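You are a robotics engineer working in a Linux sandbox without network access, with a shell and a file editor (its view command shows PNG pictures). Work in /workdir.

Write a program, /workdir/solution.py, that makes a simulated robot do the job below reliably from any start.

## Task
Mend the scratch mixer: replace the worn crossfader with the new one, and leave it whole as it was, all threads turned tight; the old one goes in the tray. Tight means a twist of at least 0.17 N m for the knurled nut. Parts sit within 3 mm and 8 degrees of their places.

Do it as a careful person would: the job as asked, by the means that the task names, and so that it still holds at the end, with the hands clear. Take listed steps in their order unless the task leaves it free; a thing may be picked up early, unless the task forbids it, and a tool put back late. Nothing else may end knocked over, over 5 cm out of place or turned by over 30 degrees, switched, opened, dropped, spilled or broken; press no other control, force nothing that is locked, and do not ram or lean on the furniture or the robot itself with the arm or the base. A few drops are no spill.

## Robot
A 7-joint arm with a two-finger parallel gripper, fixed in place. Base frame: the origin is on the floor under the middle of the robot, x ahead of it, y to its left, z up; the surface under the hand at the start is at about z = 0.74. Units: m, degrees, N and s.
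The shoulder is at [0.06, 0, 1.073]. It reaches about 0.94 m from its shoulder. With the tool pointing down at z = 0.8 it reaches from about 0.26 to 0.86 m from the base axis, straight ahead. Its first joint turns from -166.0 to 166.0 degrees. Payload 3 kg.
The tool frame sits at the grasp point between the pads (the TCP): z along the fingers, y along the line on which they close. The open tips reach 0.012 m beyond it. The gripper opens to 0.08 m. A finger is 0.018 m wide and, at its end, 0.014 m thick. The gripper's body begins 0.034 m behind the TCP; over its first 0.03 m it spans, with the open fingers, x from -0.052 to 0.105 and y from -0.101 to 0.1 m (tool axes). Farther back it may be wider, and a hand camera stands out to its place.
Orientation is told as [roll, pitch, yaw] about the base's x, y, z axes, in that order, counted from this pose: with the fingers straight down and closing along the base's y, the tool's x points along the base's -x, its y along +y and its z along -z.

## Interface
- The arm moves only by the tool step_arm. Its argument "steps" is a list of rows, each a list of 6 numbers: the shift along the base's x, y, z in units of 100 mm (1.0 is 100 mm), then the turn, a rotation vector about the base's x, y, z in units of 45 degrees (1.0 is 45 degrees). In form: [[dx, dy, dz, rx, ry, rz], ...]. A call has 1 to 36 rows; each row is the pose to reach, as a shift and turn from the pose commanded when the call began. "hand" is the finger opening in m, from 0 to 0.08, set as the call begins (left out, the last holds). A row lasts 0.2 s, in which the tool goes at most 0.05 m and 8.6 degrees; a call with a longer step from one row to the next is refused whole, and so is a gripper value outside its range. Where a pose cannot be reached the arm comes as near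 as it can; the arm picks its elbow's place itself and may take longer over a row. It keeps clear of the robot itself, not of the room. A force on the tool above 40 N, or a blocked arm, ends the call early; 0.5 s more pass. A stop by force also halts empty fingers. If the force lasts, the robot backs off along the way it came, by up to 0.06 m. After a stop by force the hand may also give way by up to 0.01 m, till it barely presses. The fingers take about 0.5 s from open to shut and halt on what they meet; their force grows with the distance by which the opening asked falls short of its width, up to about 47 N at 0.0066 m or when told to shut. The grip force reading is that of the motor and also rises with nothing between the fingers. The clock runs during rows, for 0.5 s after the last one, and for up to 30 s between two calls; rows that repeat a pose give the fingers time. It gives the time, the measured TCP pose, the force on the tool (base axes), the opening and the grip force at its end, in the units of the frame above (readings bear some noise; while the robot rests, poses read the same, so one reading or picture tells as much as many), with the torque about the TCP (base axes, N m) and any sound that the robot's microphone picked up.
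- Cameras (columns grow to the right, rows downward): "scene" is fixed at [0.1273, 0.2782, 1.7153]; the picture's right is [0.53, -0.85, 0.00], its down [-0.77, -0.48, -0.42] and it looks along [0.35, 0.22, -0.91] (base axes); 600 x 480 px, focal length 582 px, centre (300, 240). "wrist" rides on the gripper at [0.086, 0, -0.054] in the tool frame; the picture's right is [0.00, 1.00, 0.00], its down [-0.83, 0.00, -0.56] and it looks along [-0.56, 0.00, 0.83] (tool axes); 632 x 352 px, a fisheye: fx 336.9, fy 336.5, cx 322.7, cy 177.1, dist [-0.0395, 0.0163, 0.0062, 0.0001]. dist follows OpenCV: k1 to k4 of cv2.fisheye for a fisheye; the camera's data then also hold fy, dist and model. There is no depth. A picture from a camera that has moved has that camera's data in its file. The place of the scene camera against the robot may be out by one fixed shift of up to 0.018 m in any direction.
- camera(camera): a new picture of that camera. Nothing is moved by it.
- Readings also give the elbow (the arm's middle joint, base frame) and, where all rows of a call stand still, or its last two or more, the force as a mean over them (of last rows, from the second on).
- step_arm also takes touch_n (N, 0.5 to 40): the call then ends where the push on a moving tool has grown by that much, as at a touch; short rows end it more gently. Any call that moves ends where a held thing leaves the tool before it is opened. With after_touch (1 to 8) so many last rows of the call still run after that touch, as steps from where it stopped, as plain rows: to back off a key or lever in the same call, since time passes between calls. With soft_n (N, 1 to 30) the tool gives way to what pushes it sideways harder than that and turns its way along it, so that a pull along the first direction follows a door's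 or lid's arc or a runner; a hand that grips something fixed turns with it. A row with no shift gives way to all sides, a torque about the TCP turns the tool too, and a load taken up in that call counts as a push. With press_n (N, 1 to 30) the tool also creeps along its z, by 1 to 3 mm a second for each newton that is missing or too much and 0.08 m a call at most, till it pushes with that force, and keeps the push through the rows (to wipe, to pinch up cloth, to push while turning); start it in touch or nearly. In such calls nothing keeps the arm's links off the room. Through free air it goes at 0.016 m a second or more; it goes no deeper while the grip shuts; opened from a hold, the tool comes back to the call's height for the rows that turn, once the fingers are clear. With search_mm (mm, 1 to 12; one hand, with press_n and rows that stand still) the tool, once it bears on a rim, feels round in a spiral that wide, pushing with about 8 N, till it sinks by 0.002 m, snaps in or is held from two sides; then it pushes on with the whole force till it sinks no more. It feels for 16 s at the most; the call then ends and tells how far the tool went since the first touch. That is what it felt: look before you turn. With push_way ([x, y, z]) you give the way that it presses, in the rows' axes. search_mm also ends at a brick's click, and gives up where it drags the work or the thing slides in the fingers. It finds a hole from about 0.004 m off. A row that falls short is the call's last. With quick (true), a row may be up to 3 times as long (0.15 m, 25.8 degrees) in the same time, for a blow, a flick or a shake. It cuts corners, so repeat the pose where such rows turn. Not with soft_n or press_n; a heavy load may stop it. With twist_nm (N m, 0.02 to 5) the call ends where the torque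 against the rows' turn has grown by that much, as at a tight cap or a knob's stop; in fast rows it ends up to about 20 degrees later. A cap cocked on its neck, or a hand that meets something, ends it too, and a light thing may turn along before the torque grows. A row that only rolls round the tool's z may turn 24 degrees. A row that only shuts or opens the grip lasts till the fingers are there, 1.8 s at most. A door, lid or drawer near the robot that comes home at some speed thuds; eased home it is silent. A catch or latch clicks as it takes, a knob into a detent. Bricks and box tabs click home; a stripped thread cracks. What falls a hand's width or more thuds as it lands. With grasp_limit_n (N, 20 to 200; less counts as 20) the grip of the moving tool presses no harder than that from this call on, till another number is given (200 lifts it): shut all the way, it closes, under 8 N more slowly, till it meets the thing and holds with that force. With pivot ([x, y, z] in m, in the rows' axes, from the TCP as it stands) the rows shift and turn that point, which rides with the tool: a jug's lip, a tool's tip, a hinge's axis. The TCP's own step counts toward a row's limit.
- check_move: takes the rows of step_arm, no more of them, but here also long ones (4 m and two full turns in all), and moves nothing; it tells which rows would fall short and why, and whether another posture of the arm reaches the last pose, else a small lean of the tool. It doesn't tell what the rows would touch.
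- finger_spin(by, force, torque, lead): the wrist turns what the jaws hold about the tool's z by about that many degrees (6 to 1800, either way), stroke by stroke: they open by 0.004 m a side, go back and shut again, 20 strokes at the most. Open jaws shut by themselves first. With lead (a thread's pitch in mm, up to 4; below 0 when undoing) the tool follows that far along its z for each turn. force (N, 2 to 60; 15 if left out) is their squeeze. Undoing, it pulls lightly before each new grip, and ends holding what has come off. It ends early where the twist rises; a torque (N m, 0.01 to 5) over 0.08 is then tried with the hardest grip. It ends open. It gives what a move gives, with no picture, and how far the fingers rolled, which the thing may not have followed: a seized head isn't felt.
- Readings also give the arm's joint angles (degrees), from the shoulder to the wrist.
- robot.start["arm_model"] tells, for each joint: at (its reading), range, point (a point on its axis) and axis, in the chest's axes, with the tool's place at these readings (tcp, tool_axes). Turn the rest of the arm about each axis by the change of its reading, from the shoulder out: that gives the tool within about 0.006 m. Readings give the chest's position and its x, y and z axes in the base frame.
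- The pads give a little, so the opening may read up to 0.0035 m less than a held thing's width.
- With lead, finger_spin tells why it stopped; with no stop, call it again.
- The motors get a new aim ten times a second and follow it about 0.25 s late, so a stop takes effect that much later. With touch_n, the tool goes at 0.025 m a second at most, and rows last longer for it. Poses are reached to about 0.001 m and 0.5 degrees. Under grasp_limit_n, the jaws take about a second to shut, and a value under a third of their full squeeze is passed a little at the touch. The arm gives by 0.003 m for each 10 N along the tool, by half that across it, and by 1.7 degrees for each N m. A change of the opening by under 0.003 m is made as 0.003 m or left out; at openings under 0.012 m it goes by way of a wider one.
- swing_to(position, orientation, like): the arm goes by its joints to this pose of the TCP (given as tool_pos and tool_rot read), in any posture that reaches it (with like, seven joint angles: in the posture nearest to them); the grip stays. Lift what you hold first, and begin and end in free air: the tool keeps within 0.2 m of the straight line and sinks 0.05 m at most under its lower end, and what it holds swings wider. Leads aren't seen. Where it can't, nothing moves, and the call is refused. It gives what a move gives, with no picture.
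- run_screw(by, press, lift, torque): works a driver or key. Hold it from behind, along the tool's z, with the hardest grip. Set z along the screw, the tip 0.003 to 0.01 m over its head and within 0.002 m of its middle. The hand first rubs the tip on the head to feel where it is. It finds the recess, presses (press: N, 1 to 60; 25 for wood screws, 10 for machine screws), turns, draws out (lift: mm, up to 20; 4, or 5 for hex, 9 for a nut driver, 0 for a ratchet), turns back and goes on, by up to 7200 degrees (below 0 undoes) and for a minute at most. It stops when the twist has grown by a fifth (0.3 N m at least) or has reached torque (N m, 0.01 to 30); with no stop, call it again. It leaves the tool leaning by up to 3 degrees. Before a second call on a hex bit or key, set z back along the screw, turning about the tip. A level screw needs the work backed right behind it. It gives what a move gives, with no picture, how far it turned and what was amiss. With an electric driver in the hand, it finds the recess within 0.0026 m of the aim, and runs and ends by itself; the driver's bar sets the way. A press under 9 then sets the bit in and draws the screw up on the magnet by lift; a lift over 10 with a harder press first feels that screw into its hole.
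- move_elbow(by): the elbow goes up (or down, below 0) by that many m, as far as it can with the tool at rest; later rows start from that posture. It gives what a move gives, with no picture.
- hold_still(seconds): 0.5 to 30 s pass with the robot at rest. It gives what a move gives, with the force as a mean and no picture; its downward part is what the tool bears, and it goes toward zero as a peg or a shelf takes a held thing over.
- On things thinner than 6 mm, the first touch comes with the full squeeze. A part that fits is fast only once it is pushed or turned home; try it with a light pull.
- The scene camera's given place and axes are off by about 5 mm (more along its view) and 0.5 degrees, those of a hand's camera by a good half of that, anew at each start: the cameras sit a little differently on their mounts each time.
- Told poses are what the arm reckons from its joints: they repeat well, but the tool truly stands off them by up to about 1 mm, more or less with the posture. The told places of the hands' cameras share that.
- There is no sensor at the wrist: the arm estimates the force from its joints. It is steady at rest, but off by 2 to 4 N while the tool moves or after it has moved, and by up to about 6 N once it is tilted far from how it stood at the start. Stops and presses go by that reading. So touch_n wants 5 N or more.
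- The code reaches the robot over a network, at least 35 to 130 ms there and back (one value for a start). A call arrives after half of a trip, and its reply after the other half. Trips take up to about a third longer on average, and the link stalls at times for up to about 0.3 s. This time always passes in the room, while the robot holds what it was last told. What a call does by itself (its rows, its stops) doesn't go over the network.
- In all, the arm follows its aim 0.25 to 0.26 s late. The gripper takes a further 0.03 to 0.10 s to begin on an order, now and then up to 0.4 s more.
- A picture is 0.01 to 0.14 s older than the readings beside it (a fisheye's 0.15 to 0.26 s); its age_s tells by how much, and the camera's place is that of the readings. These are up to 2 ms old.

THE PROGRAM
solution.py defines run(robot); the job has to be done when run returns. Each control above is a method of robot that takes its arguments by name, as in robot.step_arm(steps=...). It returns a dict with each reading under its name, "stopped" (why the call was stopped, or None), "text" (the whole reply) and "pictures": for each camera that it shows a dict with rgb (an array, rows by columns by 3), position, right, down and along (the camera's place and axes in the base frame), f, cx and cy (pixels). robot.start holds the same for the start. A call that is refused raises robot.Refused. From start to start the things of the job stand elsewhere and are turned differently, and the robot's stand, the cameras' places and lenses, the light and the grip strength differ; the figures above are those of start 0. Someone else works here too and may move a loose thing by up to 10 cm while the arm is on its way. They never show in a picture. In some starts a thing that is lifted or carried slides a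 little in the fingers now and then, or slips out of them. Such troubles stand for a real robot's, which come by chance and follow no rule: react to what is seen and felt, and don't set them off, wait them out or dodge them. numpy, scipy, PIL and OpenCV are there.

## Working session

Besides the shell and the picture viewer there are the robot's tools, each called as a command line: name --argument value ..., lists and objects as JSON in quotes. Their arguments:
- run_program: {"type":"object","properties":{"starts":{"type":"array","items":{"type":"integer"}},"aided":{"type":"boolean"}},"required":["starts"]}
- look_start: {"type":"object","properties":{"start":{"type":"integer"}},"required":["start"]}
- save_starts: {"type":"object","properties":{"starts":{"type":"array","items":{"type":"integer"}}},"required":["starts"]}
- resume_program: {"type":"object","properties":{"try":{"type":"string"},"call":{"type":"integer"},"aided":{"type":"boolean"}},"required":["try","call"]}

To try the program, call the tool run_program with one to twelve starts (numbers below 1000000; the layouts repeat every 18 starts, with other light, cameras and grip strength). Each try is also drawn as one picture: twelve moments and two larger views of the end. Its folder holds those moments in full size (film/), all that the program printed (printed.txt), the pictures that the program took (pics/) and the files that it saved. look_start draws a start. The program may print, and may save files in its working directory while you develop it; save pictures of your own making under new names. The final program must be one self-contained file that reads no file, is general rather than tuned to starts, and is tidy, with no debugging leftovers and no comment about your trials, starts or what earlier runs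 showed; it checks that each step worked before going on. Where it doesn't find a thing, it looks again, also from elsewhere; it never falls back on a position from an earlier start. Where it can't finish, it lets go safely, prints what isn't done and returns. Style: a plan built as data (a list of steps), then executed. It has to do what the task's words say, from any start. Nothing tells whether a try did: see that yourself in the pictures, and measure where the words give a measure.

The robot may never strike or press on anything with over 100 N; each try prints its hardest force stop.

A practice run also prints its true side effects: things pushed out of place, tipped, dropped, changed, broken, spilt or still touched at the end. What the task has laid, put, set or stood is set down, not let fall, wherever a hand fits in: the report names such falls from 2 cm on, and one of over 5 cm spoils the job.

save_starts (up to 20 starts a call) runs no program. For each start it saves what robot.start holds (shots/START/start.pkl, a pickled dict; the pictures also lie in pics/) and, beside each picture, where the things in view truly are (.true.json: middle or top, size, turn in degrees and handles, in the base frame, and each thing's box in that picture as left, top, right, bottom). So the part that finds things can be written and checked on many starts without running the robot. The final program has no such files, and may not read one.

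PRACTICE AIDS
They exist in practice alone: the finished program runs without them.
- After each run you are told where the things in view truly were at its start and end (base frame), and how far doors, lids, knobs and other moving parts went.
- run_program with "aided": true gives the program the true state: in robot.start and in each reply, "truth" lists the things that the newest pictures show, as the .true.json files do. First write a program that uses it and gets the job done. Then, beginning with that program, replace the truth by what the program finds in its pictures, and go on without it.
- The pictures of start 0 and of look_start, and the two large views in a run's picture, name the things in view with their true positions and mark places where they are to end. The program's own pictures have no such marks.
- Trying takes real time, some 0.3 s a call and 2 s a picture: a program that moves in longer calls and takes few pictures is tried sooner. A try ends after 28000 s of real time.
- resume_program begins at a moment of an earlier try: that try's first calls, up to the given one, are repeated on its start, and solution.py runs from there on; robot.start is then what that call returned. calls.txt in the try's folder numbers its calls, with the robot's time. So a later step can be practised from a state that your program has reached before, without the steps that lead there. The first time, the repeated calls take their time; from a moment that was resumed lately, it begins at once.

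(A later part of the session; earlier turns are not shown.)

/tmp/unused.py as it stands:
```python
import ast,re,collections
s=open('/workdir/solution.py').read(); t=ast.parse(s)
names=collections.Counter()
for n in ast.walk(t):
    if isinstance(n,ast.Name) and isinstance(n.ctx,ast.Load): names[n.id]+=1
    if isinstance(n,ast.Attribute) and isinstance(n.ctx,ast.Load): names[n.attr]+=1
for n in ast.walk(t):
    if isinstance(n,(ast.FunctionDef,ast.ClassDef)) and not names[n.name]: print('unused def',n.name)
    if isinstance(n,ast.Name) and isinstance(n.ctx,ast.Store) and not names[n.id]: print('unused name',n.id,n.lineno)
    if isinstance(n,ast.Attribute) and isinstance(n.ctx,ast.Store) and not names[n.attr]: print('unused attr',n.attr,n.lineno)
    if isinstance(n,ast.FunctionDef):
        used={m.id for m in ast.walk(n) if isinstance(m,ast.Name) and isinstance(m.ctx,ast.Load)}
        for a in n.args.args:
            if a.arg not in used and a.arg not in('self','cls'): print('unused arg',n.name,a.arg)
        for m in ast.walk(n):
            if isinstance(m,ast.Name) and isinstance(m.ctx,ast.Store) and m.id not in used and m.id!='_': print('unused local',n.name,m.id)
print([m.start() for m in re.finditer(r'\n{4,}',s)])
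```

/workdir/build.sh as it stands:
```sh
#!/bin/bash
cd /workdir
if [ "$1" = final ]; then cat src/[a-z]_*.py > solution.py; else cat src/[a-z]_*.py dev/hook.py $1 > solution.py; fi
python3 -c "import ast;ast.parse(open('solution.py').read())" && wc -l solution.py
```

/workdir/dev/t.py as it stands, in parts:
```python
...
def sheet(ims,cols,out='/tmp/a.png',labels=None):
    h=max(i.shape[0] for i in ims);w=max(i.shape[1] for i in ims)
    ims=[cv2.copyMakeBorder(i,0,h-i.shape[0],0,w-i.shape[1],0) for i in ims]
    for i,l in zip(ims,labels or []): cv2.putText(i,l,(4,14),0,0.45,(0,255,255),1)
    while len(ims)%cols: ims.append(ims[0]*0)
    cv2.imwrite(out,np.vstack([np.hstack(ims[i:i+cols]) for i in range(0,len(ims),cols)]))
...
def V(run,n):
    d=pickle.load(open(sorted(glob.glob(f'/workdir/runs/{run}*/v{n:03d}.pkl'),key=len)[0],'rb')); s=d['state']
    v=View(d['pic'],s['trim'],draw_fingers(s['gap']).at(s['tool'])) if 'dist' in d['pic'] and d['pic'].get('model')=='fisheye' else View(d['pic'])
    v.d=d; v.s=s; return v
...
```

```bash
cd /workdir; cat src/h_hand.py
```

```text
# ------------------------------------------------------------------ handling

HOVER = 0.055
ON_NUT = shift(z=NUT_HEIGHT)


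def grasp(shop, part, grip):
    """Come down on a part and shut the fingers on it."""
    arm, tool = shop.arm, part.pose @ grip.frame
    arm.travel(raised(tool, 0.035 if part.seated else HOVER), hand=grip.opening)
    if arm.feel(tool) and arm.pose[2, 3] > tool[2, 3] + 0.005:
        shop.note_snag()
        raise Setback(f"the fingers met something on their way to the {part.name}")
    arm.fingers(0, grip.force)
    if abs(arm.gap - grip.width) > 0.003:
        raise Setback(f"the fingers missed the {part.name}")
    x, _, z = place_of(inverse(arm.pose) @ tool)
    part.grip, part.hold = grip, shift(x, 0, z) @ inverse(grip.frame)


def let_go(shop):
    part = shop.arm.unload()
    shop.arm.fingers(part.grip.opening)


def draw_up(shop, part, height, force):
    """Lift a gripped part by a height; one that resists with this force is left where it is."""
    arm, start = shop.arm, shop.arm.aim
    arm.load, seated, part.seated = part, part.seated, False
    if arm.feel(raised(start, height), force):
        arm.follow([start])
        let_go(shop)
        part.seated = seated
        raise Setback(f"the {part.name} is held fast")


def take(shop, part, grips, limit=np.inf):
    """Lift a loose part with the handiest of the grips; tells whether one was handy enough."""
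    arm = shop.arm
    level = abs(part.rest_like(part.pose).tilt[2, 2]) > 0.99
    spins = range(0, 360, 20 if part.is_nut() else 180) if level else [0]
    choices = [(spin, grip) for spin in spins for grip in grips]
    tools = [part.pose @ turn(z=spin) @ grip.frame for spin, grip in choices]
    costs = [shop.awkwardness([tool], grip.opening, part)[0] + grip.cost
             + 3 * (spin == 180 and not part.is_nut())
             for tool, (spin, grip) in zip(tools, choices)]
    index = shop.first_in_reach(tools, costs, limit)
    if index is None:
        arm.shunned += tools
        return False
    spin, grip = choices[index]
    part.pose = part.pose @ turn(z=spin)
    arm.travel(raised(tools[index], HOVER), hand=grip.opening)
    there = shop.lies_still(part)
    # A part that was found again where it had been missed may just be hidden from this side.
    found_again = part.misses_at(part.pose) > 0
    part.misses.append(place_of(part.pose))
    if not (there or found_again):
        raise Setback(f"the {part.name} is no longer where it was")
    grasp(shop, part, grip)
    if not (shop.see_hold(part, shop.look()) or found_again):
        raise Setback(f"the {part.name} is not rightly between the fingers")
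    draw_up(shop, part, 0.009, 15)
    part.misses.clear()
    arm.rise(HOVER - 0.009)
    return True


def apron(part, pose):
    """Points on the table under and closely around a part."""
    corners = part.shape.at(pose).corners
    middle = corners.mean(0)
    outward = unit((corners - middle) * [1, 1, 0])
    hull = cv2.convexHull(np.float32((corners + 0.015 * outward)[:, :2].copy()))[:, 0]
    grid = middle[:2] + 0.012 * (np.argwhere(np.ones((17, 17))) - 8)
    grid = grid[[cv2.pointPolygonTest(hull, tuple(point), False) >= 0 for point in grid]]
    return np.c_[grid, np.full(len(grid), TABLE_Z)]


def free_spot(shop, later=None):
    """The handiest pose for the load on the table; later is a grip that has to have room there."""
    part = shop.arm.load
    tilts = [(part.grip.down, range(0, 360, 15))]
    rests = np.array(resting_poses(part.shape, tilts, (0, 0), TABLE_Z))
    around = apply(part.hold @ inverse(rests[0]), apron(part, rests[0]))
    places, margins = shop.bench.places()
    radii, way = radius_of(places), apart(places, place_of(shop.mixer))
    costs = 0.7 * way + 25 * np.maximum(0.07 + np.abs(part.shape.corners).max() - margins, 0)
    usable = (radii > 0.4) & (radii < 0.76) & (way < 0.6) & (costs < 1.5)
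    poses = np.array([shift(*place) @ rests for place in places[usable]]).reshape(-1, 4, 4)
    tools = poses @ inverse(part.hold)
    costs = np.repeat(costs[usable], len(rests))
    costs += shop.awkwardness(tools, part.grip.opening, more=around)
    if later is not None:
        tools = poses @ later.frame
        costs += shop.awkwardness(tools, later.opening)
    return poses[shop.first_in_reach(tools, costs)]


def spot_on_nut(shop, nuts):
    """The best of the nuts as a stand for the fader in the hand, and the fader's pose on it."""
    part, choices, costs = shop.arm.load, [], []
    for nut in nuts:
        poses = np.array([shift(*place_of(nut.pose)) @ turn(z=yaw) @ ON_NUT
                          for yaw in range(0, 360, 10)])
        choices += [(nut, pose) for pose in poses]
        costs += list(shop.awkwardness(poses @ inverse(part.hold), part.grip.opening, nut)
                      + shop.arm.strain(poses @ part.top_grip.frame))
    return choices[shop.first_in_reach([pose @ inverse(part.hold) for _, pose in choices], costs)]


def spot_in_tray(shop):
    """The load's pose in the tray; for a far tray the hand leans outward."""
    part, tray = shop.arm.load, shop.parts["tray"]
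    sideways = heading(bearing(place_of(tray.pose)) + 90)
    choices = [(x, y, lean, yaw) for x in (-0.02, -0.01, 0, 0.01, 0.02) for y in (-0.015, 0, 0.015)
               for lean in (0, 6, 12, 18) for yaw in range(0, 360, 15)]
    tools = np.array([shift(*apply(tray.pose, (x, y, 0))) @ turn(*-lean * sideways)
                      @ tool_at((0, 0, 0), yaw) for x, y, lean, yaw in choices])
    tips = underside(part.grip.opening)
    points = carried(tools, np.vstack([part.shape.at(part.hold).corners, tips[tips[:, 2] > -0.01]]))
    tools[:, 2, 3] += TABLE_Z + TRAY_FLOOR - points[..., 2].min(1)
    extent = abs(apply(inverse(tray.pose), points)[..., :2]).max(1)
    costs = (shop.awkwardness(tools, part.grip.opening, tray) + np.abs(choices) @ [4, 6, 0.03, 0]
             + 200 * np.maximum(extent - [0.055, 0.040], 0).sum(1))
    return tools[shop.first_in_reach(tools, costs)] @ part.hold


def set_down(shop, pose, on_table=True):
    """Lower the load till it bears, let go and draw back."""
    arm, part = shop.arm, shop.arm.load
    view = shop.look(raised(pose @ inverse(part.hold), HOVER))
    ground = apron(part, pose)
    covered = (view.sample(view.match("table"), view.project(ground)[None]) < 0.15).mean()
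    if covered < 0.15 or not on_table:
        tool = pose @ inverse(part.hold)
        arm.travel(raised(tool, 0.025))
        arm.feel(raised(tool, -0.009))
    height = (arm.pose @ part.hold)[2, 3] - pose[2, 3]
    if height > 0.006 and on_table:
        shop.bench.block(ground)
    if not -0.004 < height <= 0.006:
        raise Setback(f"the {part.name} does not come to rest where it is meant to")
    let_go(shop)
    part.pose = raised(part.pose, -height)
    arm.rise(HOVER)


def park(shop):
    """Put the load by, with room for what comes next, and see how it stands there.

    The new fader would topple on its pins, so a nut serves as its stand.
    """
    part, fader = shop.arm.load, shop.parts["new fader"]
    if part.needs_stand() and part.grip.down is UPRIGHT and shop.stands():
        nut, _ = spot_on_nut(shop, shop.stands())
        shop.locate(nut)
        if not nut.upright():
            raise Setback(f"the {nut.name} is no use as a stand")
        set_down(shop, spot_on_nut(shop, [nut])[1], on_table=False)
    else:
        later = part.rest_like(part.grip.down).tipping or part.top_grip
        if part.is_nut() and later is part.top_grip and not (fader.seated or fader.upright()):
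            later = fader.rests[-1].tipping
            later = later._replace(frame=ON_NUT @ turn(z=-90) @ later.frame)
        set_down(shop, free_spot(shop, later))
    if not shop.shows(shop.look(), part):
        shop.locate(part)
```

```bash
cd /workdir; sed -n 583,618p runs/059_start104/log.txt | cut -c1-190; python3 - <<'E'
exec(open('/workdir/dev/t.py').read())
ims=[];labs=[]
for n in (106,107,108,109,111,112,116,117):
    v=V('059_start104',n); ims.append(np.uint8(np.clip((v.rgb-2)*200/np.percentile(v.rgb,99),0,255))[...,::-1].copy()); labs.append(str(n))
sheet(ims,2,labels=labs)
E
```

```text
[418  661.7] in hand cover True [0.78, 0.32, 0.65] off [-1.1 -0.   0.6] [0.1 1.  0. ] 
[418  661.7] mixer 0.76 (555.6 396.3 740.0 yaw -82.3 tilt 0.0) 
[418  661.7] !!!!! SETBACK the cover has slid in the fingers
[419  662.8]    x2  [556.6, 395.8, 869.7] [0.0, -0.1, 97.5] F [-0.6, -1.1, 1.0] gap 39.8 J 40 29 -1 108 1 42 -59 
[420  662.8] chose cost 0.44 (best 0.44) (515.6 82.4 755.0 yaw -165.0 tilt 180.0) wind -39
[421  667.2]    x16  [475.9, 71.8, 809.8] [0.1, -0.9, 15.1] F [-0.6, -0.2, 0.3] gap 39.8 J 28 13 -16 151 14 15 -15 
[422  667.2]    view 107 wrist
[422  667.2] in hand cover True [0.76, 0.89, 0.89] off [-1.1 -0.   0.6] [0.1 1.  0. ] 
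[423  668.2]    x2  [475.6, 71.8, 779.9] [0.1, -0.9, 15.1] F [-0.1, 0.5, 1.1] gap 39.8 J 27 19 -12 150 22 11 -21 
[424  671.0]    x12 {'touch_n': 7} [475.5, 71.8, 754.3] [0.1, -0.9, 15.1] F [-0.2, 0.9, 1.0] gap 39.8 J 23 23 -7 148 25 7 -24 stopped in row 11: TOUCH
[425  672.0]    x1 {'hand': 0.0605} [475.5, 71.8, 754.2] [0.0, -0.9, 15.1] F [-0.4, 0.9, 1.4] gap 60.9 J 23 23 -7 148 25 7 -24 
[426  673.5]    x5  [475.5, 71.9, 809.9] [0.0, -0.9, 15.1] F [-0.7, 0.4, 0.3] gap 60.9 J 31 13 -18 151 16 15 -17 
[427  673.5]    view 108 wrist
[427  673.5] shows cover True 0.48 [] (514.1 82.8 740.0 yaw -164.9 tilt 0.1) 
[428  673.5] chose cost 0.01 (best 0.01) (514.1 82.8 865.0 yaw -125.9 tilt 180.0) wind 0
[429  675.7]    x7 {'hand': 0.08} [513.7, 82.3, 865.2] [0.0, 0.2, 54.2] F [0.2, -0.2, 1.7] gap 79.9 J 30 8 -19 145 5 27 -47 
[430  675.7]    view 109 wrist
[430  675.7] sightings cover [('0.45', '(514.5 82.6 740.0 yaw 15.0 tilt 0.0)')]
[430  675.7] shows cover False 0.45 ['0.45', '0.36', '0.37'] (514.1 82.8 740.0 yaw -164.9 tilt 0.1) 
[431  675.7] chose cost 0.02 (best 0.02) (514.1 82.8 865.0 yaw -170.9 tilt 180.0) wind -45
[432  679.2]    x4 {'hand': 0.08} [514.2, 82.7, 865.2] [-0.1, 0.0, 8.9] F [-0.7, 0.5, 1.2] gap 79.9 J 34 8 -23 144 7 27 -3 
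[433  679.2]    view 110 wrist
[433  679.2] sightings cover [('0.46', '(513.9 82.6 740.0 yaw 15.3 tilt 0.0)')]
[433  679.2] shows cover True 0.46 ['0.46', '0.38', '0.38'] (513.9 82.6 740.0 yaw -164.7 tilt 0.1) 
[434  679.2] chose cost 0.30 (best 0.30) (513.9 82.6 755.0 yaw -164.7 tilt 179.9) wind -39
[435  682.9]    x3 {'hand': 0.0605} [513.6, 82.9, 809.4] [0.1, 0.2, 15.1] F [0.2, 0.2, 2.0] gap 60.9 J 32 17 -19 143 17 20 -17 
[436  682.9]    view 111 wrist
[436  682.9] shows cover True 0.49 [] (514.3 82.9 740.0 yaw -164.9 tilt 0.1) 
[437  684.1]    x2 {'hand': 0.0605} [514.6, 83.3, 809.4] [0.0, 0.2, 15.1] F [-0.5, -0.3, 2.1] gap 60.9 J 32 18 -19 143 17 20 -17 
[438  688.4]    x19 {'touch_n': 7} [515.1, 83.1, 755.4] [0.0, 0.2, 15.1] F [-0.6, 0.0, 1.2] gap 60.9 J 27 27 -12 140 23 14 -22 
[439  690.0]    x1 {'hand': 0} [514.8, 82.7, 755.2] [0.0, -0.2, 15.0] F [0.2, 0.5, 1.1] gap 39.4 J 26 27 -12 141 24 13 -22 
[440  690.0]    view 112 wrist
[440  690.0] in hand cover False [0.24, 0.26, 0.29] off [0.4 0.  0.2] [0. 0. 0.] 
[440  690.0] !!!!! SETBACK the cover is not rightly between the fingers
[441  691.5]    x1 {'hand': 0.0554} [514.8, 82.7, 755.2] [0.0, -0.2, 15.0] F [0.3, 0.5, 1.1] gap 55.8 J 26 27 -11 141 24 13 -22 
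[442  693.9]    x9  [514.4, 82.4, 865.8] [0.0, -0.3, 15.0] F [-0.5, 0.1, 0.7] gap 55.8 J 35 8 -24 145 7 27 -10 
```

View /tmp/a.png

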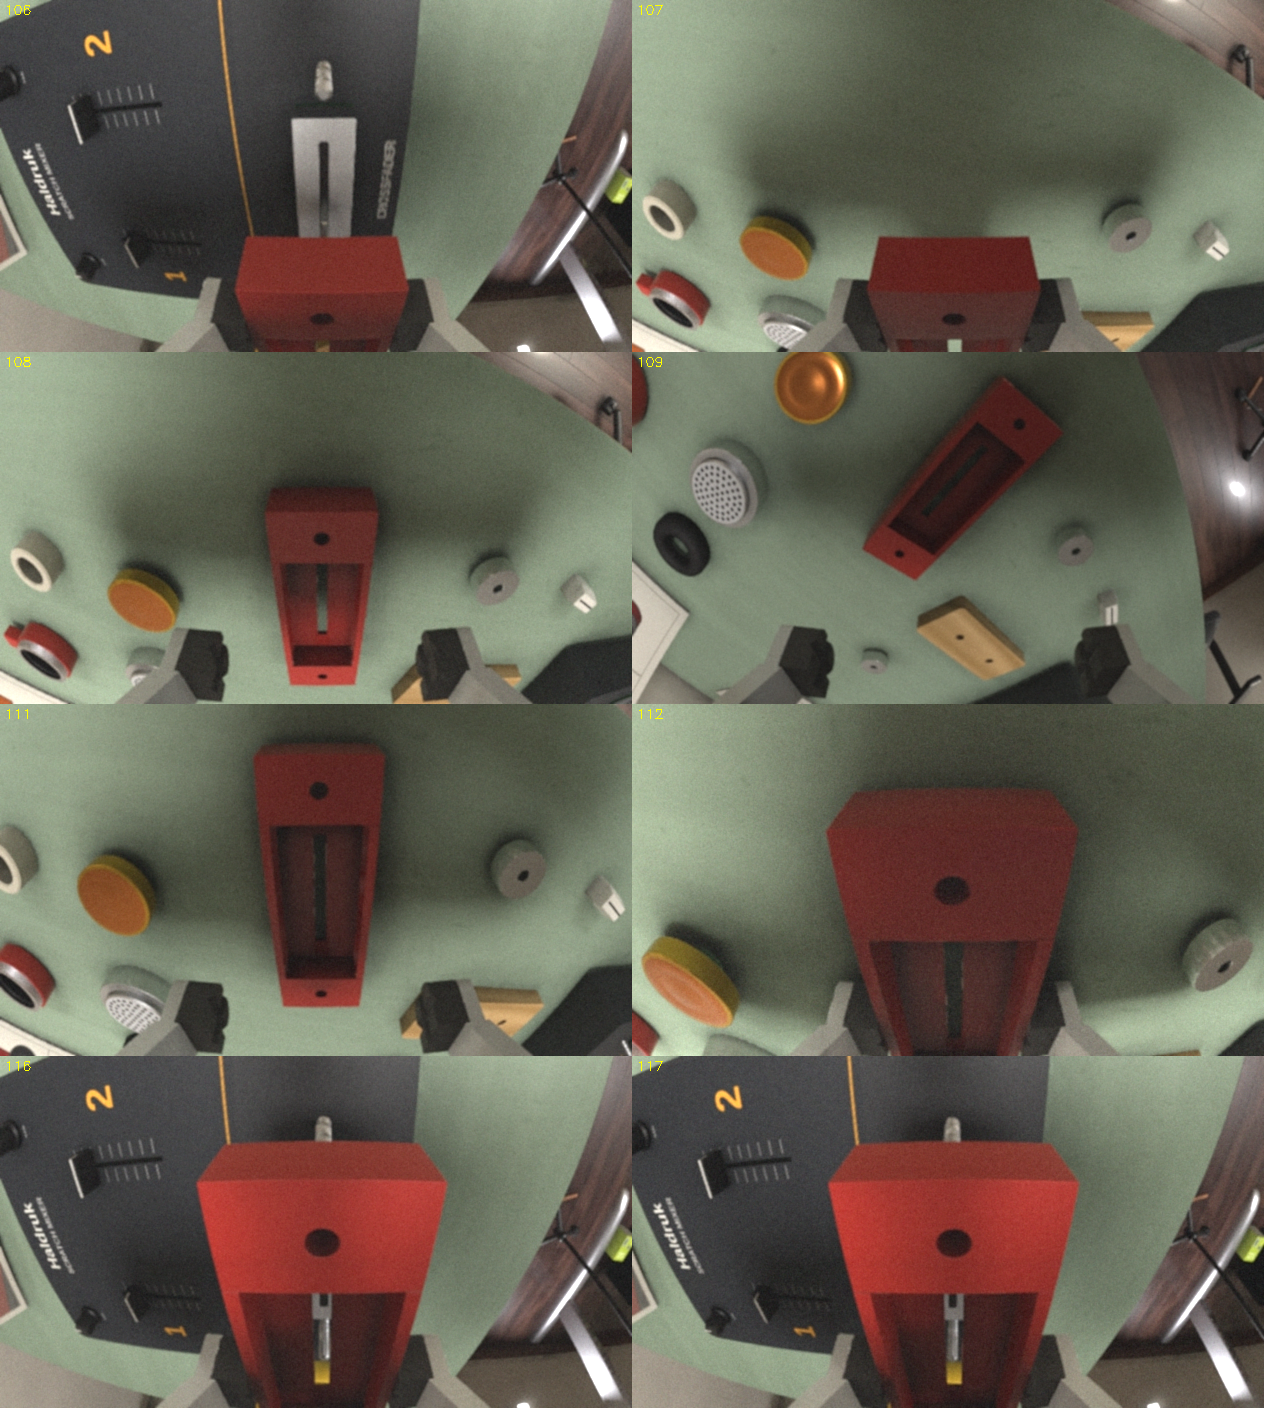

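```bash
cd /workdir; for d in runs/0*; do if [ -f $d/printed.txt ]; then inj=0; [ -f $d/log.txt ] && grep -q ">>>>> DROP" $d/log.txt && inj=1; if [ $inj = 0 ]; then grep -h "slipped" $d/printed.txt | grep -v SETBACK | sed "s|^|$d |"; fi; fi; done | cut -c1-140; ls runs | wc -l
```

```text
runs/017_start8 stand the new fader on its pins' end: the new fader slipped out of the fingers
runs/024_start22 undo the left nut: the left nut slipped out of the fingers
runs/024_start23 do the right nut up tight: the right nut slipped out of the fingers
runs/024_start23 push the cap on: the cap slipped out of the fingers
runs/027_start33 push the cap on: the cap slipped out of the fingers
runs/027_start34 stand the new fader up: the new fader slipped out of the fingers
runs/027_start34 do the right nut up tight: the right nut slipped out of the fingers
runs/027_start34 do the right nut up tight: the right nut slipped out of the fingers
runs/030_start33 put the cover back: the cover slipped out of the fingers
runs/030_start34 plug in the new fader: the new fader slipped out of the fingers
runs/030_start38 put the cover back: the cover slipped out of the fingers
runs/033_start46 do the left nut up tight: the left nut slipped out of the fingers
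runs/033_start52 stand the new fader up: the new fader slipped out of the fingers
runs/033_start52 do the right nut up tight: the right nut slipped out of the fingers
runs/033_start54 undo the left nut: the left nut slipped out of the fingers
runs/035_start58 stand the new fader up: the new fader slipped out of the fingers
runs/038_start69 stand the new fader up: the new fader slipped out of the fingers
runs/042_start80 undo the right nut: the right nut slipped out of the fingers
runs/042_start80 undo the right nut: the right nut slipped out of the fingers
runs/042_start80 stand the new fader up: the new fader slipped out of the fingers
runs/042_start82 stand the new fader up: the new fader slipped out of the fingers
runs/042_start82 stand the new fader up: the new fader slipped out of the fingers
runs/042_start85 push the cap on: the cap slipped out of the fingers
runs/045_start1002 do the right nut up tight: the right nut slipped out of the fingers
runs/045_start1007 stand the new fader up: the new fader slipped out of the fingers
runs/046_start1002 undo the right nut: the right nut slipped out of the fingers
runs/046_start1002 undo the right nut: the right nut slipped out of the fingers
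runs/046_start1002 stand the new fader up: the new fader slipped out of the fingers
runs/056_start94 undo the right nut: the right nut slipped out of the fingers
runs/056_start94 undo the right nut: the right nut slipped out of the fingers
runs/056_start94 undo the right nut: the right nut slipped out of the fingers
runs/056_start94 undo the right nut: the right nut slipped out of the fingers
runs/056_start94 undo the right nut: the right nut slipped out of the fingers
runs/056_start94 undo the right nut: the right nut slipped out of the fingers
193
```

```bash
cd /workdir; cat src/a_head.py src/b_shapes.py src/c_eye.py
```

```text
"""Replace the worn crossfader of a scratch mixer and put the mixer together again.

Things are found by fitting models of them to the pictures. The job is the list PLAN at the
end of the file; every step looks first, checks its own result and is tried again if need be.
Lengths are in metres and angles in degrees, except in the part drawings (millimetres).
A pose is a 4 x 4 matrix in the base frame.
"""
import contextlib
import copy
from collections import namedtuple

import cv2
import numpy as np
from scipy import ndimage
from scipy.spatial.transform import Rotation

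TABLE_Z = 0.74
UP = np.array([0.0, 0.0, 1.0])


# ------------------------------------------------------------------ poses

def shift(x=0.0, y=0.0, z=0.0):
    pose = np.eye(4)
    pose[:3, 3] = x, y, z
    return pose


def turn(x=0.0, y=0.0, z=0.0):
    """The pose that turns by this rotation vector."""
    pose = np.eye(4)
    pose[:3, :3] = Rotation.from_rotvec([x, y, z], degrees=True).as_matrix()
    return pose


def inverse(pose):
    return np.linalg.inv(pose)


def apply(pose, points):
    return np.asarray(points) @ pose[:3, :3].T + pose[:3, 3]


def place_of(pose):
    return pose[..., :3, 3].copy()


def turn_between(first, second):
    """The rotation vector, in base axes, that takes the first pose's axes to the second's."""
    return Rotation.from_matrix(second[:3, :3] @ first[:3, :3].T).as_rotvec(degrees=True)


def angle_between(first, second):
    return np.degrees(np.arccos(np.clip(np.dot(unit(first), unit(second)), -1, 1)))


def nudged(pose, change):
    """The pose shifted and turned about its own origin, both in base axes."""
    result = turn(*change[3:]) @ pose
    result[:3, 3] = pose[:3, 3] + change[:3]
    return result


def unit(vectors):
    vectors = np.asarray(vectors, float)
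    return vectors / np.maximum(np.linalg.norm(vectors, axis=-1, keepdims=True), 1e-12)


def bearing(vector):
    return np.degrees(np.arctan2(vector[..., 1], vector[..., 0]))


def heading(angle):
    return np.array([np.cos(np.radians(angle)), np.sin(np.radians(angle)), 0.0])


def wrap(angle, period=360.0):
    return (angle + period / 2) % period - period / 2


def apart(first, second):
    """The level distance between two places."""
    return np.linalg.norm(np.asarray(first)[..., :2] - np.asarray(second)[..., :2], axis=-1)


def radius_of(place):
    return apart(place, (0, 0))


def raised(pose, by):
    return shift(z=by) @ pose


def at_least(pose, level):
    return raised(pose, max(0.0, level - pose[2, 3]))


def spun(pose, angle):
    """The pose turned about the upright through its own origin."""
    return nudged(pose, [0, 0, 0, 0, 0, angle])


# ------------------------------------------------------------------ part drawings

def circle(diameter, x=0.0, y=0.0, sides=16):
    angles = (np.arange(sides) + 0.5) * 2 * np.pi / sides
    radius = diameter / 2 / np.cos(np.pi / sides)
    return np.stack([x + radius * np.cos(angles), y + radius * np.sin(angles)], 1)


def rectangle(length, width, x=0.0, y=0.0, corner=0.0):
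    signs = np.array([[1, 1], [-1, 1], [-1, -1], [1, -1]])
    corners = signs * [length / 2 - corner, width / 2 - corner] + [x, y]
    return np.repeat(corners, 3, 0) + circle(2 * corner, sides=12) if corner else corners


class Shape:
    """Convex solids with a colour each, and points along their edges."""

    SPACING = 3.0

    def __init__(self, **fields):
        self.__dict__.update(fields)

    @classmethod
    def prism(cls, outline, low, high, colour, top=None, contrast=0, traced=True):
        """A solid between two outlines. Contrast marks print lighter (+1) or darker (-1)."""
        below = np.c_[outline, np.full(len(outline), low)]
        above = np.c_[outline if top is None else top, np.full(len(outline), high)]
        sides = unit(np.cross(np.roll(below, -1, 0) - below, above - below))
        edges = []
        for i, side in enumerate(sides):
            after = (i + 1) % len(sides)
            edges.append((above[i], above[after], side, UP))
            if not contrast:
                edges.append((below[i], below[after], side, -UP))
                edges.append((below[i], above[i], side, sides[i - 1]))
        rows = []
        for start, end, face, other in edges if traced else []:
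            length = np.linalg.norm(end - start)
            count = int(np.ceil(length / max(cls.SPACING, length / 24))) if length > 1.0 else 0
            for part in (np.arange(count) + 0.5) / max(count, 1):
                point = (start + part * (end - start)) / 1000
                rows.append([point, (end - start) / length, face, other])
        rows = np.reshape(rows, (-1, 4, 3))
        levels = np.r_[(sides * below).sum(1), high, -low] / 1000
        return cls(normals=np.vstack([sides, UP, -UP]), levels=levels,
                   counts=np.array([len(levels)]), colours=np.array([colour]),
                   corners=np.vstack([below, above]) / 1000, points=rows[:, 0],
                   directions=rows[:, 1:], contrasts=np.full(len(rows), contrast))

    @classmethod
    def marking(cls, outline, level, contrast):
        return cls.prism(outline, level - 0.05, level + 0.05, "any", contrast=contrast)

    @classmethod
    def join(cls, *shapes):
        return cls(**{name: np.concatenate([vars(shape)[name] for shape in shapes])
                      for name in vars(shapes[0])})

    def at(self, pose):
        normals = self.normals @ pose[:3, :3].T
        moved = dict(normals=normals, levels=self.levels + normals @ pose[:3, 3],
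                     corners=apply(pose, self.corners), points=apply(pose, self.points),
                     directions=self.directions @ pose[:3, :3].T)
        return Shape(**{**vars(self), **moved})

    def cast(self, origin, rays):
        """How far each unit ray goes before it hits, and which solid it hits."""
        slope = (rays @ self.normals.T).astype(np.float32)
        slope[slope == 0] = 1e-9
        reach = (self.levels - self.normals @ origin).astype(np.float32) / slope
        starts = np.cumsum(self.counts) - self.counts
        enter = np.maximum.reduceat(np.where(slope < 0, reach, -np.inf), starts, axis=1)
        leave = np.minimum.reduceat(np.where(slope > 0, reach, np.inf), starts, axis=1)
        hits = np.where((enter < leave) & (enter > 0), enter, np.inf)
        return hits.min(1), hits.argmin(1)

    def solids(self):
        """The corners of each solid: those of its lower outline, then those of its upper."""
        return np.split(self.corners, np.cumsum(2 * (self.counts - 2))[:-1])

    def middle(self):
        return (self.corners.min(0) + self.corners.max(0)) / 2

    def foot(self):
        return self.corners[:, 2].min()


MIXER_TOP, COVER_TOP, TRAY_FLOOR, HOLDER_TOP, NUT_HEIGHT = 0.055, 0.073, 0.004, 0.014, 0.015
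# The mixer's other faders, its knobs and its name, which can look much like the cap.
LOOKALIKES = np.array([(side * x, y, 0) for side in (-1, 1)
                       for x, y in ((40, 106), (64, 159), (14, 159))]) / 1000


def draw_mixer():
    """The origin is on the table, under the middle of the crossfader; y points to the back."""
    solids = [Shape.prism(rectangle(189.6, 219.8, y=76, corner=5), 4, 55, "black"),
              Shape.prism(rectangle(170, 200, y=76), 0, 4, "any", traced=False),
              Shape.marking(rectangle(176, 1.3, y=36), 55, +1)]
    for side in (-1, 1):
        solids += [Shape.prism(circle(4.8, 51 * side, sides=12), 55, 82.4, "any"),
                   Shape.prism(rectangle(14, 8, 40 * side, 106), 55, 67, "any", traced=False),
                   Shape.prism(circle(14, 64 * side, 159, 8), 55, 71, "any", traced=False),
                   Shape.marking(circle(10.2, 22 * side), 55, +1),
                   Shape.marking(circle(6.1, 22 * side), 55.1, -1)]
    return Shape.join(*solids)


def draw_cover():
    solids = [Shape.prism(rectangle(126, 40), 0, 18, "red"),
              Shape.marking(rectangle(56, 4.9), 18, -1)]
    for side in (-1, 1):
        solids.append(Shape.marking(circle(6, 51 * side), 18, -1))
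        solids += [Shape.marking(rectangle(1.1, 8, x, 12.5 * side), 18, +1)
                   for x in (-22.5, 0, 22.5)]
    return Shape.join(*solids)


def draw_nut():
    return Shape.join(Shape.prism(circle(14), 0, 5, "steel"),
                      Shape.prism(circle(24.1, sides=24), 5, 15, "steel"),
                      Shape.marking(circle(5.5), 15, -1))


def draw_cap():
    skirt = rectangle(15, 23.8, corner=1)
    return Shape.join(Shape.prism(skirt, 0, 10, "grey"),
                      Shape.prism(skirt, 10, 17, "grey", top=rectangle(10, 23.8, corner=1)),
                      Shape.marking(rectangle(1.2, 21.6), 17, -1))


def draw_fader(case, board):
    """The origin is under the middle of the circuit board, between the pins."""
    return Shape.join(Shape.prism(rectangle(73.8, 21.8), 0, 2.4, board),
                      Shape.prism(rectangle(73.8, 22), 2.4, 14, case),
                      Shape.prism(rectangle(8, 3), 14, 30, "steel"),
                      Shape.marking(rectangle(56, 3.8), 14, -1),
                      *[Shape.prism(circle(3.6, x, sides=12), -9.8, 0, "gold") for x in (-22, 22)])


def draw_tray():
    return Shape.prism(rectangle(124, 94, corner=8), 0, 25, "yellow",
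                       top=rectangle(130, 100, corner=8))


def draw_holder():
    return Shape.join(Shape.prism(rectangle(100, 45), 0, 14, "wood"),
                      *[Shape.marking(circle(6, x), 14, -1) for x in (-22, 22)])


def draw_fingers(gap):
    """Both fingers in the tool frame, drawn a little large."""
    tip = rectangle(20, 18, y=500 * gap + 8.5)
    root = rectangle(30, 30, y=500 * gap + 33)
    finger = Shape.join(Shape.prism(tip, -16, 12, "any", traced=False),
                        Shape.prism(root, -40, -6, "any", top=tip, traced=False))
    return Shape.join(finger, finger.at(turn(z=180)))


# ------------------------------------------------------------------ seeing

# Log colours are told as lightness, greenness and warmth, counted from those of the table.
TONES = np.array([[1 / 3, 1 / 3, 1 / 3], [-0.5, 1.0, -0.5], [1.0, 0.0, -1.0]], np.float32)
SOFTNESS = np.array([0.3, 0.04, 0.1], np.float32)
EDGE_WEIGHTS = np.array([1.0, 2.5, 0.8], np.float32)
COLOURS = {
    "table": ((-9.0, -0.055, -0.25), (9.0, 0.075, 0.28)),
    "grey": ((-1.0, -0.22, -0.25), (9.0, -0.05, 0.3)),
    "black": ((-9.0, -0.24, -0.45), (-0.3, -0.04, 0.25)),
    "red": ((-9.0, -1.2, 0.3), (9.0, -0.27, 1.6)),
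    "rust": ((-9.0, -0.25, 0.15), (0.2, 0.0, 0.85)),
    "board": ((-9.0, 0.07, -0.9), (9.0, 1.0, 0.3)),
    "gold": ((-9.0, -0.05, 0.35), (9.0, 1.0, 2.5)),
    "yellow": ((-9.0, 0.02, 0.75), (9.0, 0.9, 2.5)),
    "wood": ((-0.9, -0.14, 0.3), (9.0, 0.02, 0.8)),
}
# What a loose part can lie on, by its colour: table, tray, spare part holder, mixer and cover.
GROUNDS = {"table": 0.0, "yellow": TRAY_FLOOR, "wood": HOLDER_TOP, "black": MIXER_TOP,
           "red": COVER_TOP}
UNSEEN = 0.4


class View:
    """One picture with its camera. The screen is whatever stands in front: fingers, a load."""

    def __init__(self, picture, trim=np.eye(4), screen=None):
        self.told = np.eye(4)
        self.told[:3] = np.column_stack(
            [picture[key] for key in ("right", "down", "along", "position")])
        self.set_trim(trim)
        self.focal = np.array([picture["f"], picture.get("fy", picture["f"])])
        self.centre = np.array([picture["cx"], picture["cy"]])
        self.bend = picture["dist"] if picture.get("model") == "fisheye" else None
        self.screen = screen
        self.rgb = np.asarray(picture["rgb"], np.float32) + 2
        self.size = np.array(self.rgb.shape[1::-1])
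        tones = np.log(cv2.GaussianBlur(self.rgb, (0, 0), 1.2)) @ TONES.T
        some = tones[::4, ::4].reshape(-1, 3)
        greenish = some[(abs(some[:, 1] - 0.16) < 0.08) & (abs(some[:, 2] - 0.15) < 0.35)]
        table = np.median(greenish, 0) if len(greenish) > 200 else [4.3, 0.14, 0.15]
        self.tones = tones - np.float32(table)
        self.matches = {}

    def set_trim(self, trim):
        self.pose = self.told @ trim
        self.eye = place_of(self.pose)

    def behind(self, shape):
        """The same picture, with one more thing in the way."""
        view = copy.copy(self)
        view.screen, view.matches = Shape.join(self.screen, shape), {}
        return view

    def among(self, things):
        """The same picture, in which these known things pass for table."""
        plain = self.match("table")
        for corners, colour in zip(things.solids(), things.colours):
            as_expected = self.match(colour) if colour in GROUNDS else UNSEEN
            plain = np.maximum(plain, np.float32(as_expected) * self.outline([corners]))
        view = copy.copy(self)
        view.matches = {**self.matches, "table": plain}
        return view

    def bent(self, angle):
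        square = angle * angle
        k1, k2, k3, k4 = self.bend
        return 1 + square * (k1 + square * (k2 + square * (k3 + square * k4)))

    def project(self, points):
        local = (np.asarray(points) - self.eye) @ self.pose[:3, :3]
        if self.bend is None:
            return local[..., :2] / np.maximum(local[..., 2:], 1e-6) * self.focal + self.centre
        radius = np.maximum(np.hypot(local[..., :1], local[..., 1:2]), 1e-12)
        angle = np.arctan2(radius, local[..., 2:])
        return local[..., :2] * angle * self.bent(angle) / radius * self.focal + self.centre

    def rays(self, pixels):
        flat = (np.asarray(pixels) - self.centre) / self.focal
        depth = np.ones_like(flat[..., :1])
        if self.bend is not None:
            angle = radius = np.maximum(np.hypot(flat[..., :1], flat[..., 1:]), 1e-12)
            for _ in range(4):
                angle = radius / self.bent(angle)
            flat, depth = flat / radius * np.sin(angle), np.cos(angle)
        return unit(np.concatenate([flat, depth], -1)) @ self.pose[:3, :3].T

    def on_level(self, pixels, level):
        rays = self.rays(pixels)
        return self.eye + rays * (level - self.eye[2]) / np.minimum(rays[..., 2:], -1e-3)

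    def inside(self, pixels, margin=2):
        return ((pixels >= margin) & (pixels <= self.size - 1 - margin)).all(-1)

    def outline(self, solids):
        """The pixels that the solids cover."""
        mask = np.zeros(self.size[::-1], np.uint8)
        for corners in solids:
            between = [corners + part * (np.roll(corners, step, 0) - corners)
                       for part in (0, 0.25, 0.5, 0.75) for step in (1, len(corners) // 2)]
            pixels = np.clip(self.project(np.vstack(between)), -2000, 2000)
            cv2.fillConvexPoly(mask, cv2.convexHull(np.int32(pixels.round())), 1)
        return mask > 0

    def hidden(self):
        if "hidden" not in self.matches:
            self.matches["hidden"] = self.outline(self.screen.solids() if self.screen else [])
        return self.matches["hidden"]

    def match(self, colour):
        """For each pixel, from 0 to 1, how well it has this colour."""
        if colour not in self.matches:
            low, high = np.float32(COLOURS[colour])
            depth = np.minimum(self.tones - low, high - self.tones) / SOFTNESS
            agreement = np.clip(depth + 0.5, 0, 1)
            self.matches[colour] = agreement[..., 0] * agreement[..., 1] * agreement[..., 2]
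            self.matches[colour][self.hidden()] = UNSEEN
        return self.matches[colour]

    def sample(self, image, pixels, outside=UNSEEN):
        """The image's values at a two-dimensional array of pixels."""
        return cv2.remap(image, np.float32(pixels), None, cv2.INTER_LINEAR,
                         borderMode=cv2.BORDER_CONSTANT, borderValue=outside)


def pixel_grid(corner, counts, stride):
    columns, rows = np.meshgrid(np.arange(counts[0]), np.arange(counts[1]))
    return corner + stride * np.stack([columns, rows], -1)


def colour_search(view, shape, pose, reach):
    """Slide a shape by up to reach to where the colours fit best; gives the score and pose."""
    placed = shape.at(pose)
    middle = placed.middle()
    pixels = view.project(placed.corners)
    low, high = pixels.min(0), pixels.max(0)
    stride = max(1.0, np.sqrt(np.prod(high - low)) / 26)
    corner, counts = low - 3 * stride, np.int32((high - low) / stride) + 8
    rays = view.rays(pixel_grid(corner, counts, stride)).reshape(-1, 3)
    distance, solid = placed.cast(view.eye, rays)
    covered = np.isfinite(distance).reshape(counts[::-1])
    # Steel looks grey only where it faces up; its sides mirror what is around.
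    tops = np.array([corners[:, 2].max() for corners in placed.solids()])[solid]
    on_top = view.eye[2] + np.minimum(distance, 9) * rays[:, 2] > tops - 0.002
    colours = placed.colours[solid]
    colours = np.where(colours == "steel", np.where(on_top, "grey", "any"), colours)
    colours = np.where(covered, colours.reshape(covered.shape), "any")
    around = ndimage.binary_dilation(covered, iterations=3) & ~covered
    slack = int(reach * view.focal[0] / np.linalg.norm(middle - view.eye) / stride)
    window = pixel_grid(corner - slack * stride, counts + 2 * slack, stride)

    def agreement(colour, mask):
        seen = view.sample(view.match(colour), window)
        return cv2.matchTemplate(seen, np.float32(mask), cv2.TM_CCORR) / mask.sum()

    masks = {colour: colours == colour for colour in set(colours.flat) - {"any"}}
    if not masks:
        return 0.0, pose
    weights = {colour: np.sqrt(mask.sum()) for colour, mask in masks.items()}
    within = sum(weights[colour] * agreement(colour, mask) for colour, mask in masks.items())
    scores = within / sum(weights.values()) * (0.2 + 0.8 * agreement("table", around))
    row, column = np.unravel_index(scores.argmax(), scores.shape)
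    pixel = view.project(middle) + stride * (np.array([column, row]) - slack)
    return max(float(scores.max()), 0.0), shift(*(view.on_level(pixel, middle[2]) - middle)) @ pose


def likely_places(view, colour, size, level, near, reach, allowed):
    """Places around near where a patch of this colour and size lies by itself."""
    cell = size / 8
    steps = np.arange(-reach - size, reach + size, cell)
    points = np.stack(np.broadcast_arrays(near[0] + steps[:, None], near[1] + steps, level), -1)
    pixels = view.project(points)
    plain = view.sample(view.match("table"), pixels)
    patch = ndimage.gaussian_filter(view.sample(view.match(colour), pixels, 0.0) * (1 - plain), 1.5)
    wide, narrow = (width ** 2 * ndimage.uniform_filter(plain, width) for width in (17, 11))
    scores = np.sqrt(abs(patch)) * ((wide - narrow) / (17 ** 2 - 11 ** 2)) ** 2
    scores *= (patch > 0.08) & (apart(points, near) < reach) & allowed(points)
    scores[view.sample(np.float32(view.hidden()), pixels, 1.0) > 0] = 0
    peaks = (scores == ndimage.maximum_filter(scores, 7)) & (scores > 0.02)
    return points[peaks][np.argsort(-scores[peaks])[:5]]


def edge_profiles(view, placed, width):
    """The visible edge points, their normals in the picture, and the edge strength across."""
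    offsets = placed.points - view.eye
    rays, distance = unit(offsets), np.linalg.norm(offsets, axis=1)
    tangents, faces, others = placed.directions.transpose(1, 0, 2)
    front, other_front = (rays * faces).sum(1) < 0, (rays * others).sum(1) < 0
    rounded = (faces * others).sum(1) > 0.85
    pixels = view.project(placed.points)
    along = view.project(placed.points + 0.001 * tangents) - pixels
    chosen = np.flatnonzero(np.where(rounded, front != other_front, front | other_front)
                            & view.inside(pixels, 5)
                            & (np.linalg.norm(np.cross(rays, tangents), axis=1) > 0.25))
    blockers = placed if view.screen is None else Shape.join(placed, view.screen)
    chosen = chosen[blockers.cast(view.eye, rays[chosen])[0] > distance[chosen] - 0.0005]
    pixels, along = pixels[chosen], unit(along[chosen])
    normals = along[:, ::-1] * [1, -1]
    outward = view.project(placed.points[chosen] + 0.001 * faces[chosen]) - pixels
    normals *= np.where((normals * outward).sum(1, keepdims=True) < 0, -1, 1)
    steps = np.arange(-width - 1, width + 1.01, 0.5)
    if not len(chosen):
        return chosen, normals, steps[2:-2], np.zeros((0, len(steps) - 4))
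    grid = pixels[:, None] + steps[:, None] * normals[:, None]
    strips = sum(cv2.remap(view.rgb, np.float32(grid + side * along[:, None]), None,
                           cv2.INTER_CUBIC, borderMode=cv2.BORDER_REPLICATE)
                 for side in (-2, -1, 0, 1, 2)) / 5
    slopes = (strips[:, 4:] + strips[:, 3:-1] - strips[:, 1:-3] - strips[:, :-4]) / 2
    slopes = slopes / (strips.mean(1, keepdims=True) + 15) @ TONES.T * EDGE_WEIGHTS
    contrasts = placed.contrasts[chosen, None]
    strength = np.where(contrasts == 0, np.linalg.norm(slopes, axis=2),
                        np.maximum(-contrasts * slopes[..., 0], 0))
    return chosen, normals, steps[2:-2], strength


def edge_peaks(steps, strength):
    """Where each profile has an edge, and how much each edge counts (0 to 1)."""
    before, here, after = strength[:, :-2], strength[:, 1:-1], strength[:, 2:]
    is_peak = (here >= before) & (here > after)
    places = steps[1:-1] + 0.25 * (before - after) / np.minimum(before - 2 * here + after, -1e-9)
    floor = np.maximum(0.07, 2.0 * np.percentile(strength, 25, axis=1, keepdims=True))
    return np.where(is_peak, places, 0), is_peak * here ** 3 / (here ** 3 + floor ** 3)


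def edge_fit(views, shape, pose, freedom, spreads=(6, 4, 2, 1, 0.7), axes=np.eye(3), trim=None):
    """Pull a shape onto the edges in the views, and with them the camera's trim if given.

    Freedom tells how far the pose may be off along and about the axes. Gives the
    pose, the share of the visible edges that the pictures bear out, and the trim.
    """
    leeway = np.r_[freedom, [0.003] * 3 + [0.25] * 3 if trim is not None else np.zeros(6)]
    free = np.flatnonzero(leeway)
    state, support = np.zeros(12), 0.0

    def unpack(values):
        moved = nudged(pose, np.r_[axes @ values[:3], axes @ values[3:6]])
        return moved, None if trim is None else nudged(trim, values[6:])

    def seen_at(view, points, values):
        moved, trimmed = unpack(values)
        if trim is not None:
            view.set_trim(trimmed)
        return view.project(apply(moved, points))

    for spread in spreads:
        slopes, places, weights = [], [], []
        for view in views:
            seen_at(view, shape.points[:1], state)
            placed = shape.at(unpack(state)[0])
            chosen, normals, steps, strength = edge_profiles(view, placed, 4 + 2 * int(spread))
            probes = [seen_at(view, shape.points[chosen], state + 0.01 * leeway * np.eye(12)[i])
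                      for i in free]
            base = seen_at(view, shape.points[chosen], state)
            slopes.append(100 * ((np.array(probes) - base) * normals).sum(2).T)
            peak_places, peak_weights = edge_peaks(steps, strength)
            places.append(peak_places)
            weights.append(peak_weights)
        slopes, places, weights = np.vstack(slopes), np.vstack(places), np.vstack(weights)
        if len(slopes) < 12:
            return pose, 0.0, trim
        step = np.zeros(len(free))
        for _ in range(8):
            pull = weights * np.exp(-0.5 * ((places - (slopes @ step)[:, None]) / spread) ** 2)
            pull /= (pull.sum(1, keepdims=True) + 0.15) * (2 * spread) ** 2
            step = np.linalg.solve(slopes.T * pull.sum(1) @ slopes + np.eye(len(free)),
                                   slopes.T @ (pull * places).sum(1) - state[free] / leeway[free])
        state[free] += step * leeway[free]
        misses = places - (slopes @ step)[:, None]
        support = float((weights * np.exp(-0.5 * (misses / 1.2) ** 2)).max(1).mean())
    fitted, trimmed = unpack(state)
    return fitted, support, trimmed


FLAT, ASKEW = (0.01, 0.01, 0, 0, 0, 5), (0.01, 0.01, 0.006, 8, 8, 5)


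def score_of(found):
    return found[0]


def support_of(fit):
    return fit[1]


def recognise(view, shape, guesses, reach, freedom=FLAT):
    """The best pose within reach of the guesses, with a score from 0 to 1."""
    guesses = [pose for pose in guesses
               if view.inside(view.project(apply(pose, shape.middle())), -20)]
    rough = sorted((colour_search(view, shape, pose, reach) for pose in guesses),
                   key=score_of, reverse=True)
    best = (0.0, None)
    for score, pose in rough[:4]:
        if score > max(0.15, 0.7 * rough[0][0]):
            pose = max((colour_search(view, shape, spun(pose, angle), reach / 4)
                        for angle in (0, -4, 4, -8, 8)), key=score_of)[1]
            pose, support, _ = edge_fit([view], shape, pose, freedom)
            score = support * colour_search(view, shape, pose, 0)[0] ** 0.5
            best = max(best, (score, pose), key=score_of)
    return best


def propped(view, shape, pose):
    """The score and pose of a thing that seems to be at this pose but lies on something else."""
    best = (0.0, pose)
    for _ in range(3):
        before, pose = best
        sight = view.eye - apply(pose, shape.middle())
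        guesses = [shift(*height * sight / sight[2]) @ pose @ turn(*tilt)
                   for height in (0.005, 0.015)
                   for tilt in ((0, 0), (15, 0), (-15, 0), (0, 10), (0, -10))]
        best = max([best] + [recognise(view, shape, [guess], 0.015, ASKEW) for guess in guesses],
                   key=score_of)
        if score_of(best) < before + 0.02:
            break
    return best


def resting_poses(shape, rests, place, level):
    """Poses of a shape over a place; a rest is a tilt and the turns in which it looks unlike.

    A shift in the tilt tells how far the shape's foot stays above the level.
    """
    poses = []
    for tilt, yaws, *_ in rests:
        for yaw in yaws:
            placed = shape.at(turn(z=yaw) @ tilt)
            x, y = np.asarray(place)[:2] - placed.middle()[:2]
            poses.append(shift(x, y, level + tilt[2, 3] - placed.foot()) @ turn(z=yaw) @ tilt)
    return poses


def hunt(view, shape, rests, colour, level, near, reach, allowed=lambda places: True):
    """Look for a thing that rests in any way within reach of near; gives (score, pose) pairs."""
    extent = np.sort(np.ptp(shape.corners, axis=0))
    size = (extent[2] + extent[1]) / 2
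    middle, found = level + extent[0] / 2, []
    for place in likely_places(view, colour, size, middle, near, reach, allowed):
        guesses = [resting_poses(shape, [rest], place, level) for rest in rests]
        found.append(max((recognise(view, shape, poses, size / 2) for poses in guesses),
                         key=score_of))
    return [(score, pose) for score, pose in found if pose is not None]
```

```bash
cd /workdir; ./build.sh final; awk 'length>100' solution.py; python3 /tmp/unused.py; cp solution.py old/final_060.py
```

```text
1737 solution.py
unused def run
unused def __init__
unused def __init__
unused def __init__
unused def __init__
unused def __init__
unused def __init__
unused name _ 565
unused name _ 1537
unused name _ 522
unused name _ 1234
unused name _ 1254
unused name _ 1371
unused name _ 343
unused name _ 584
unused name _ 659
unused name _ 837
unused name _ 837
unused name _ 1148
unused name _ 1318
unused name _ 1510
unused name _ 556
unused name _ 837
unused name _ 1257
unused name _ 1288
unused name _ 1463
unused name _ 1263
unused name _ 1735
[]
```

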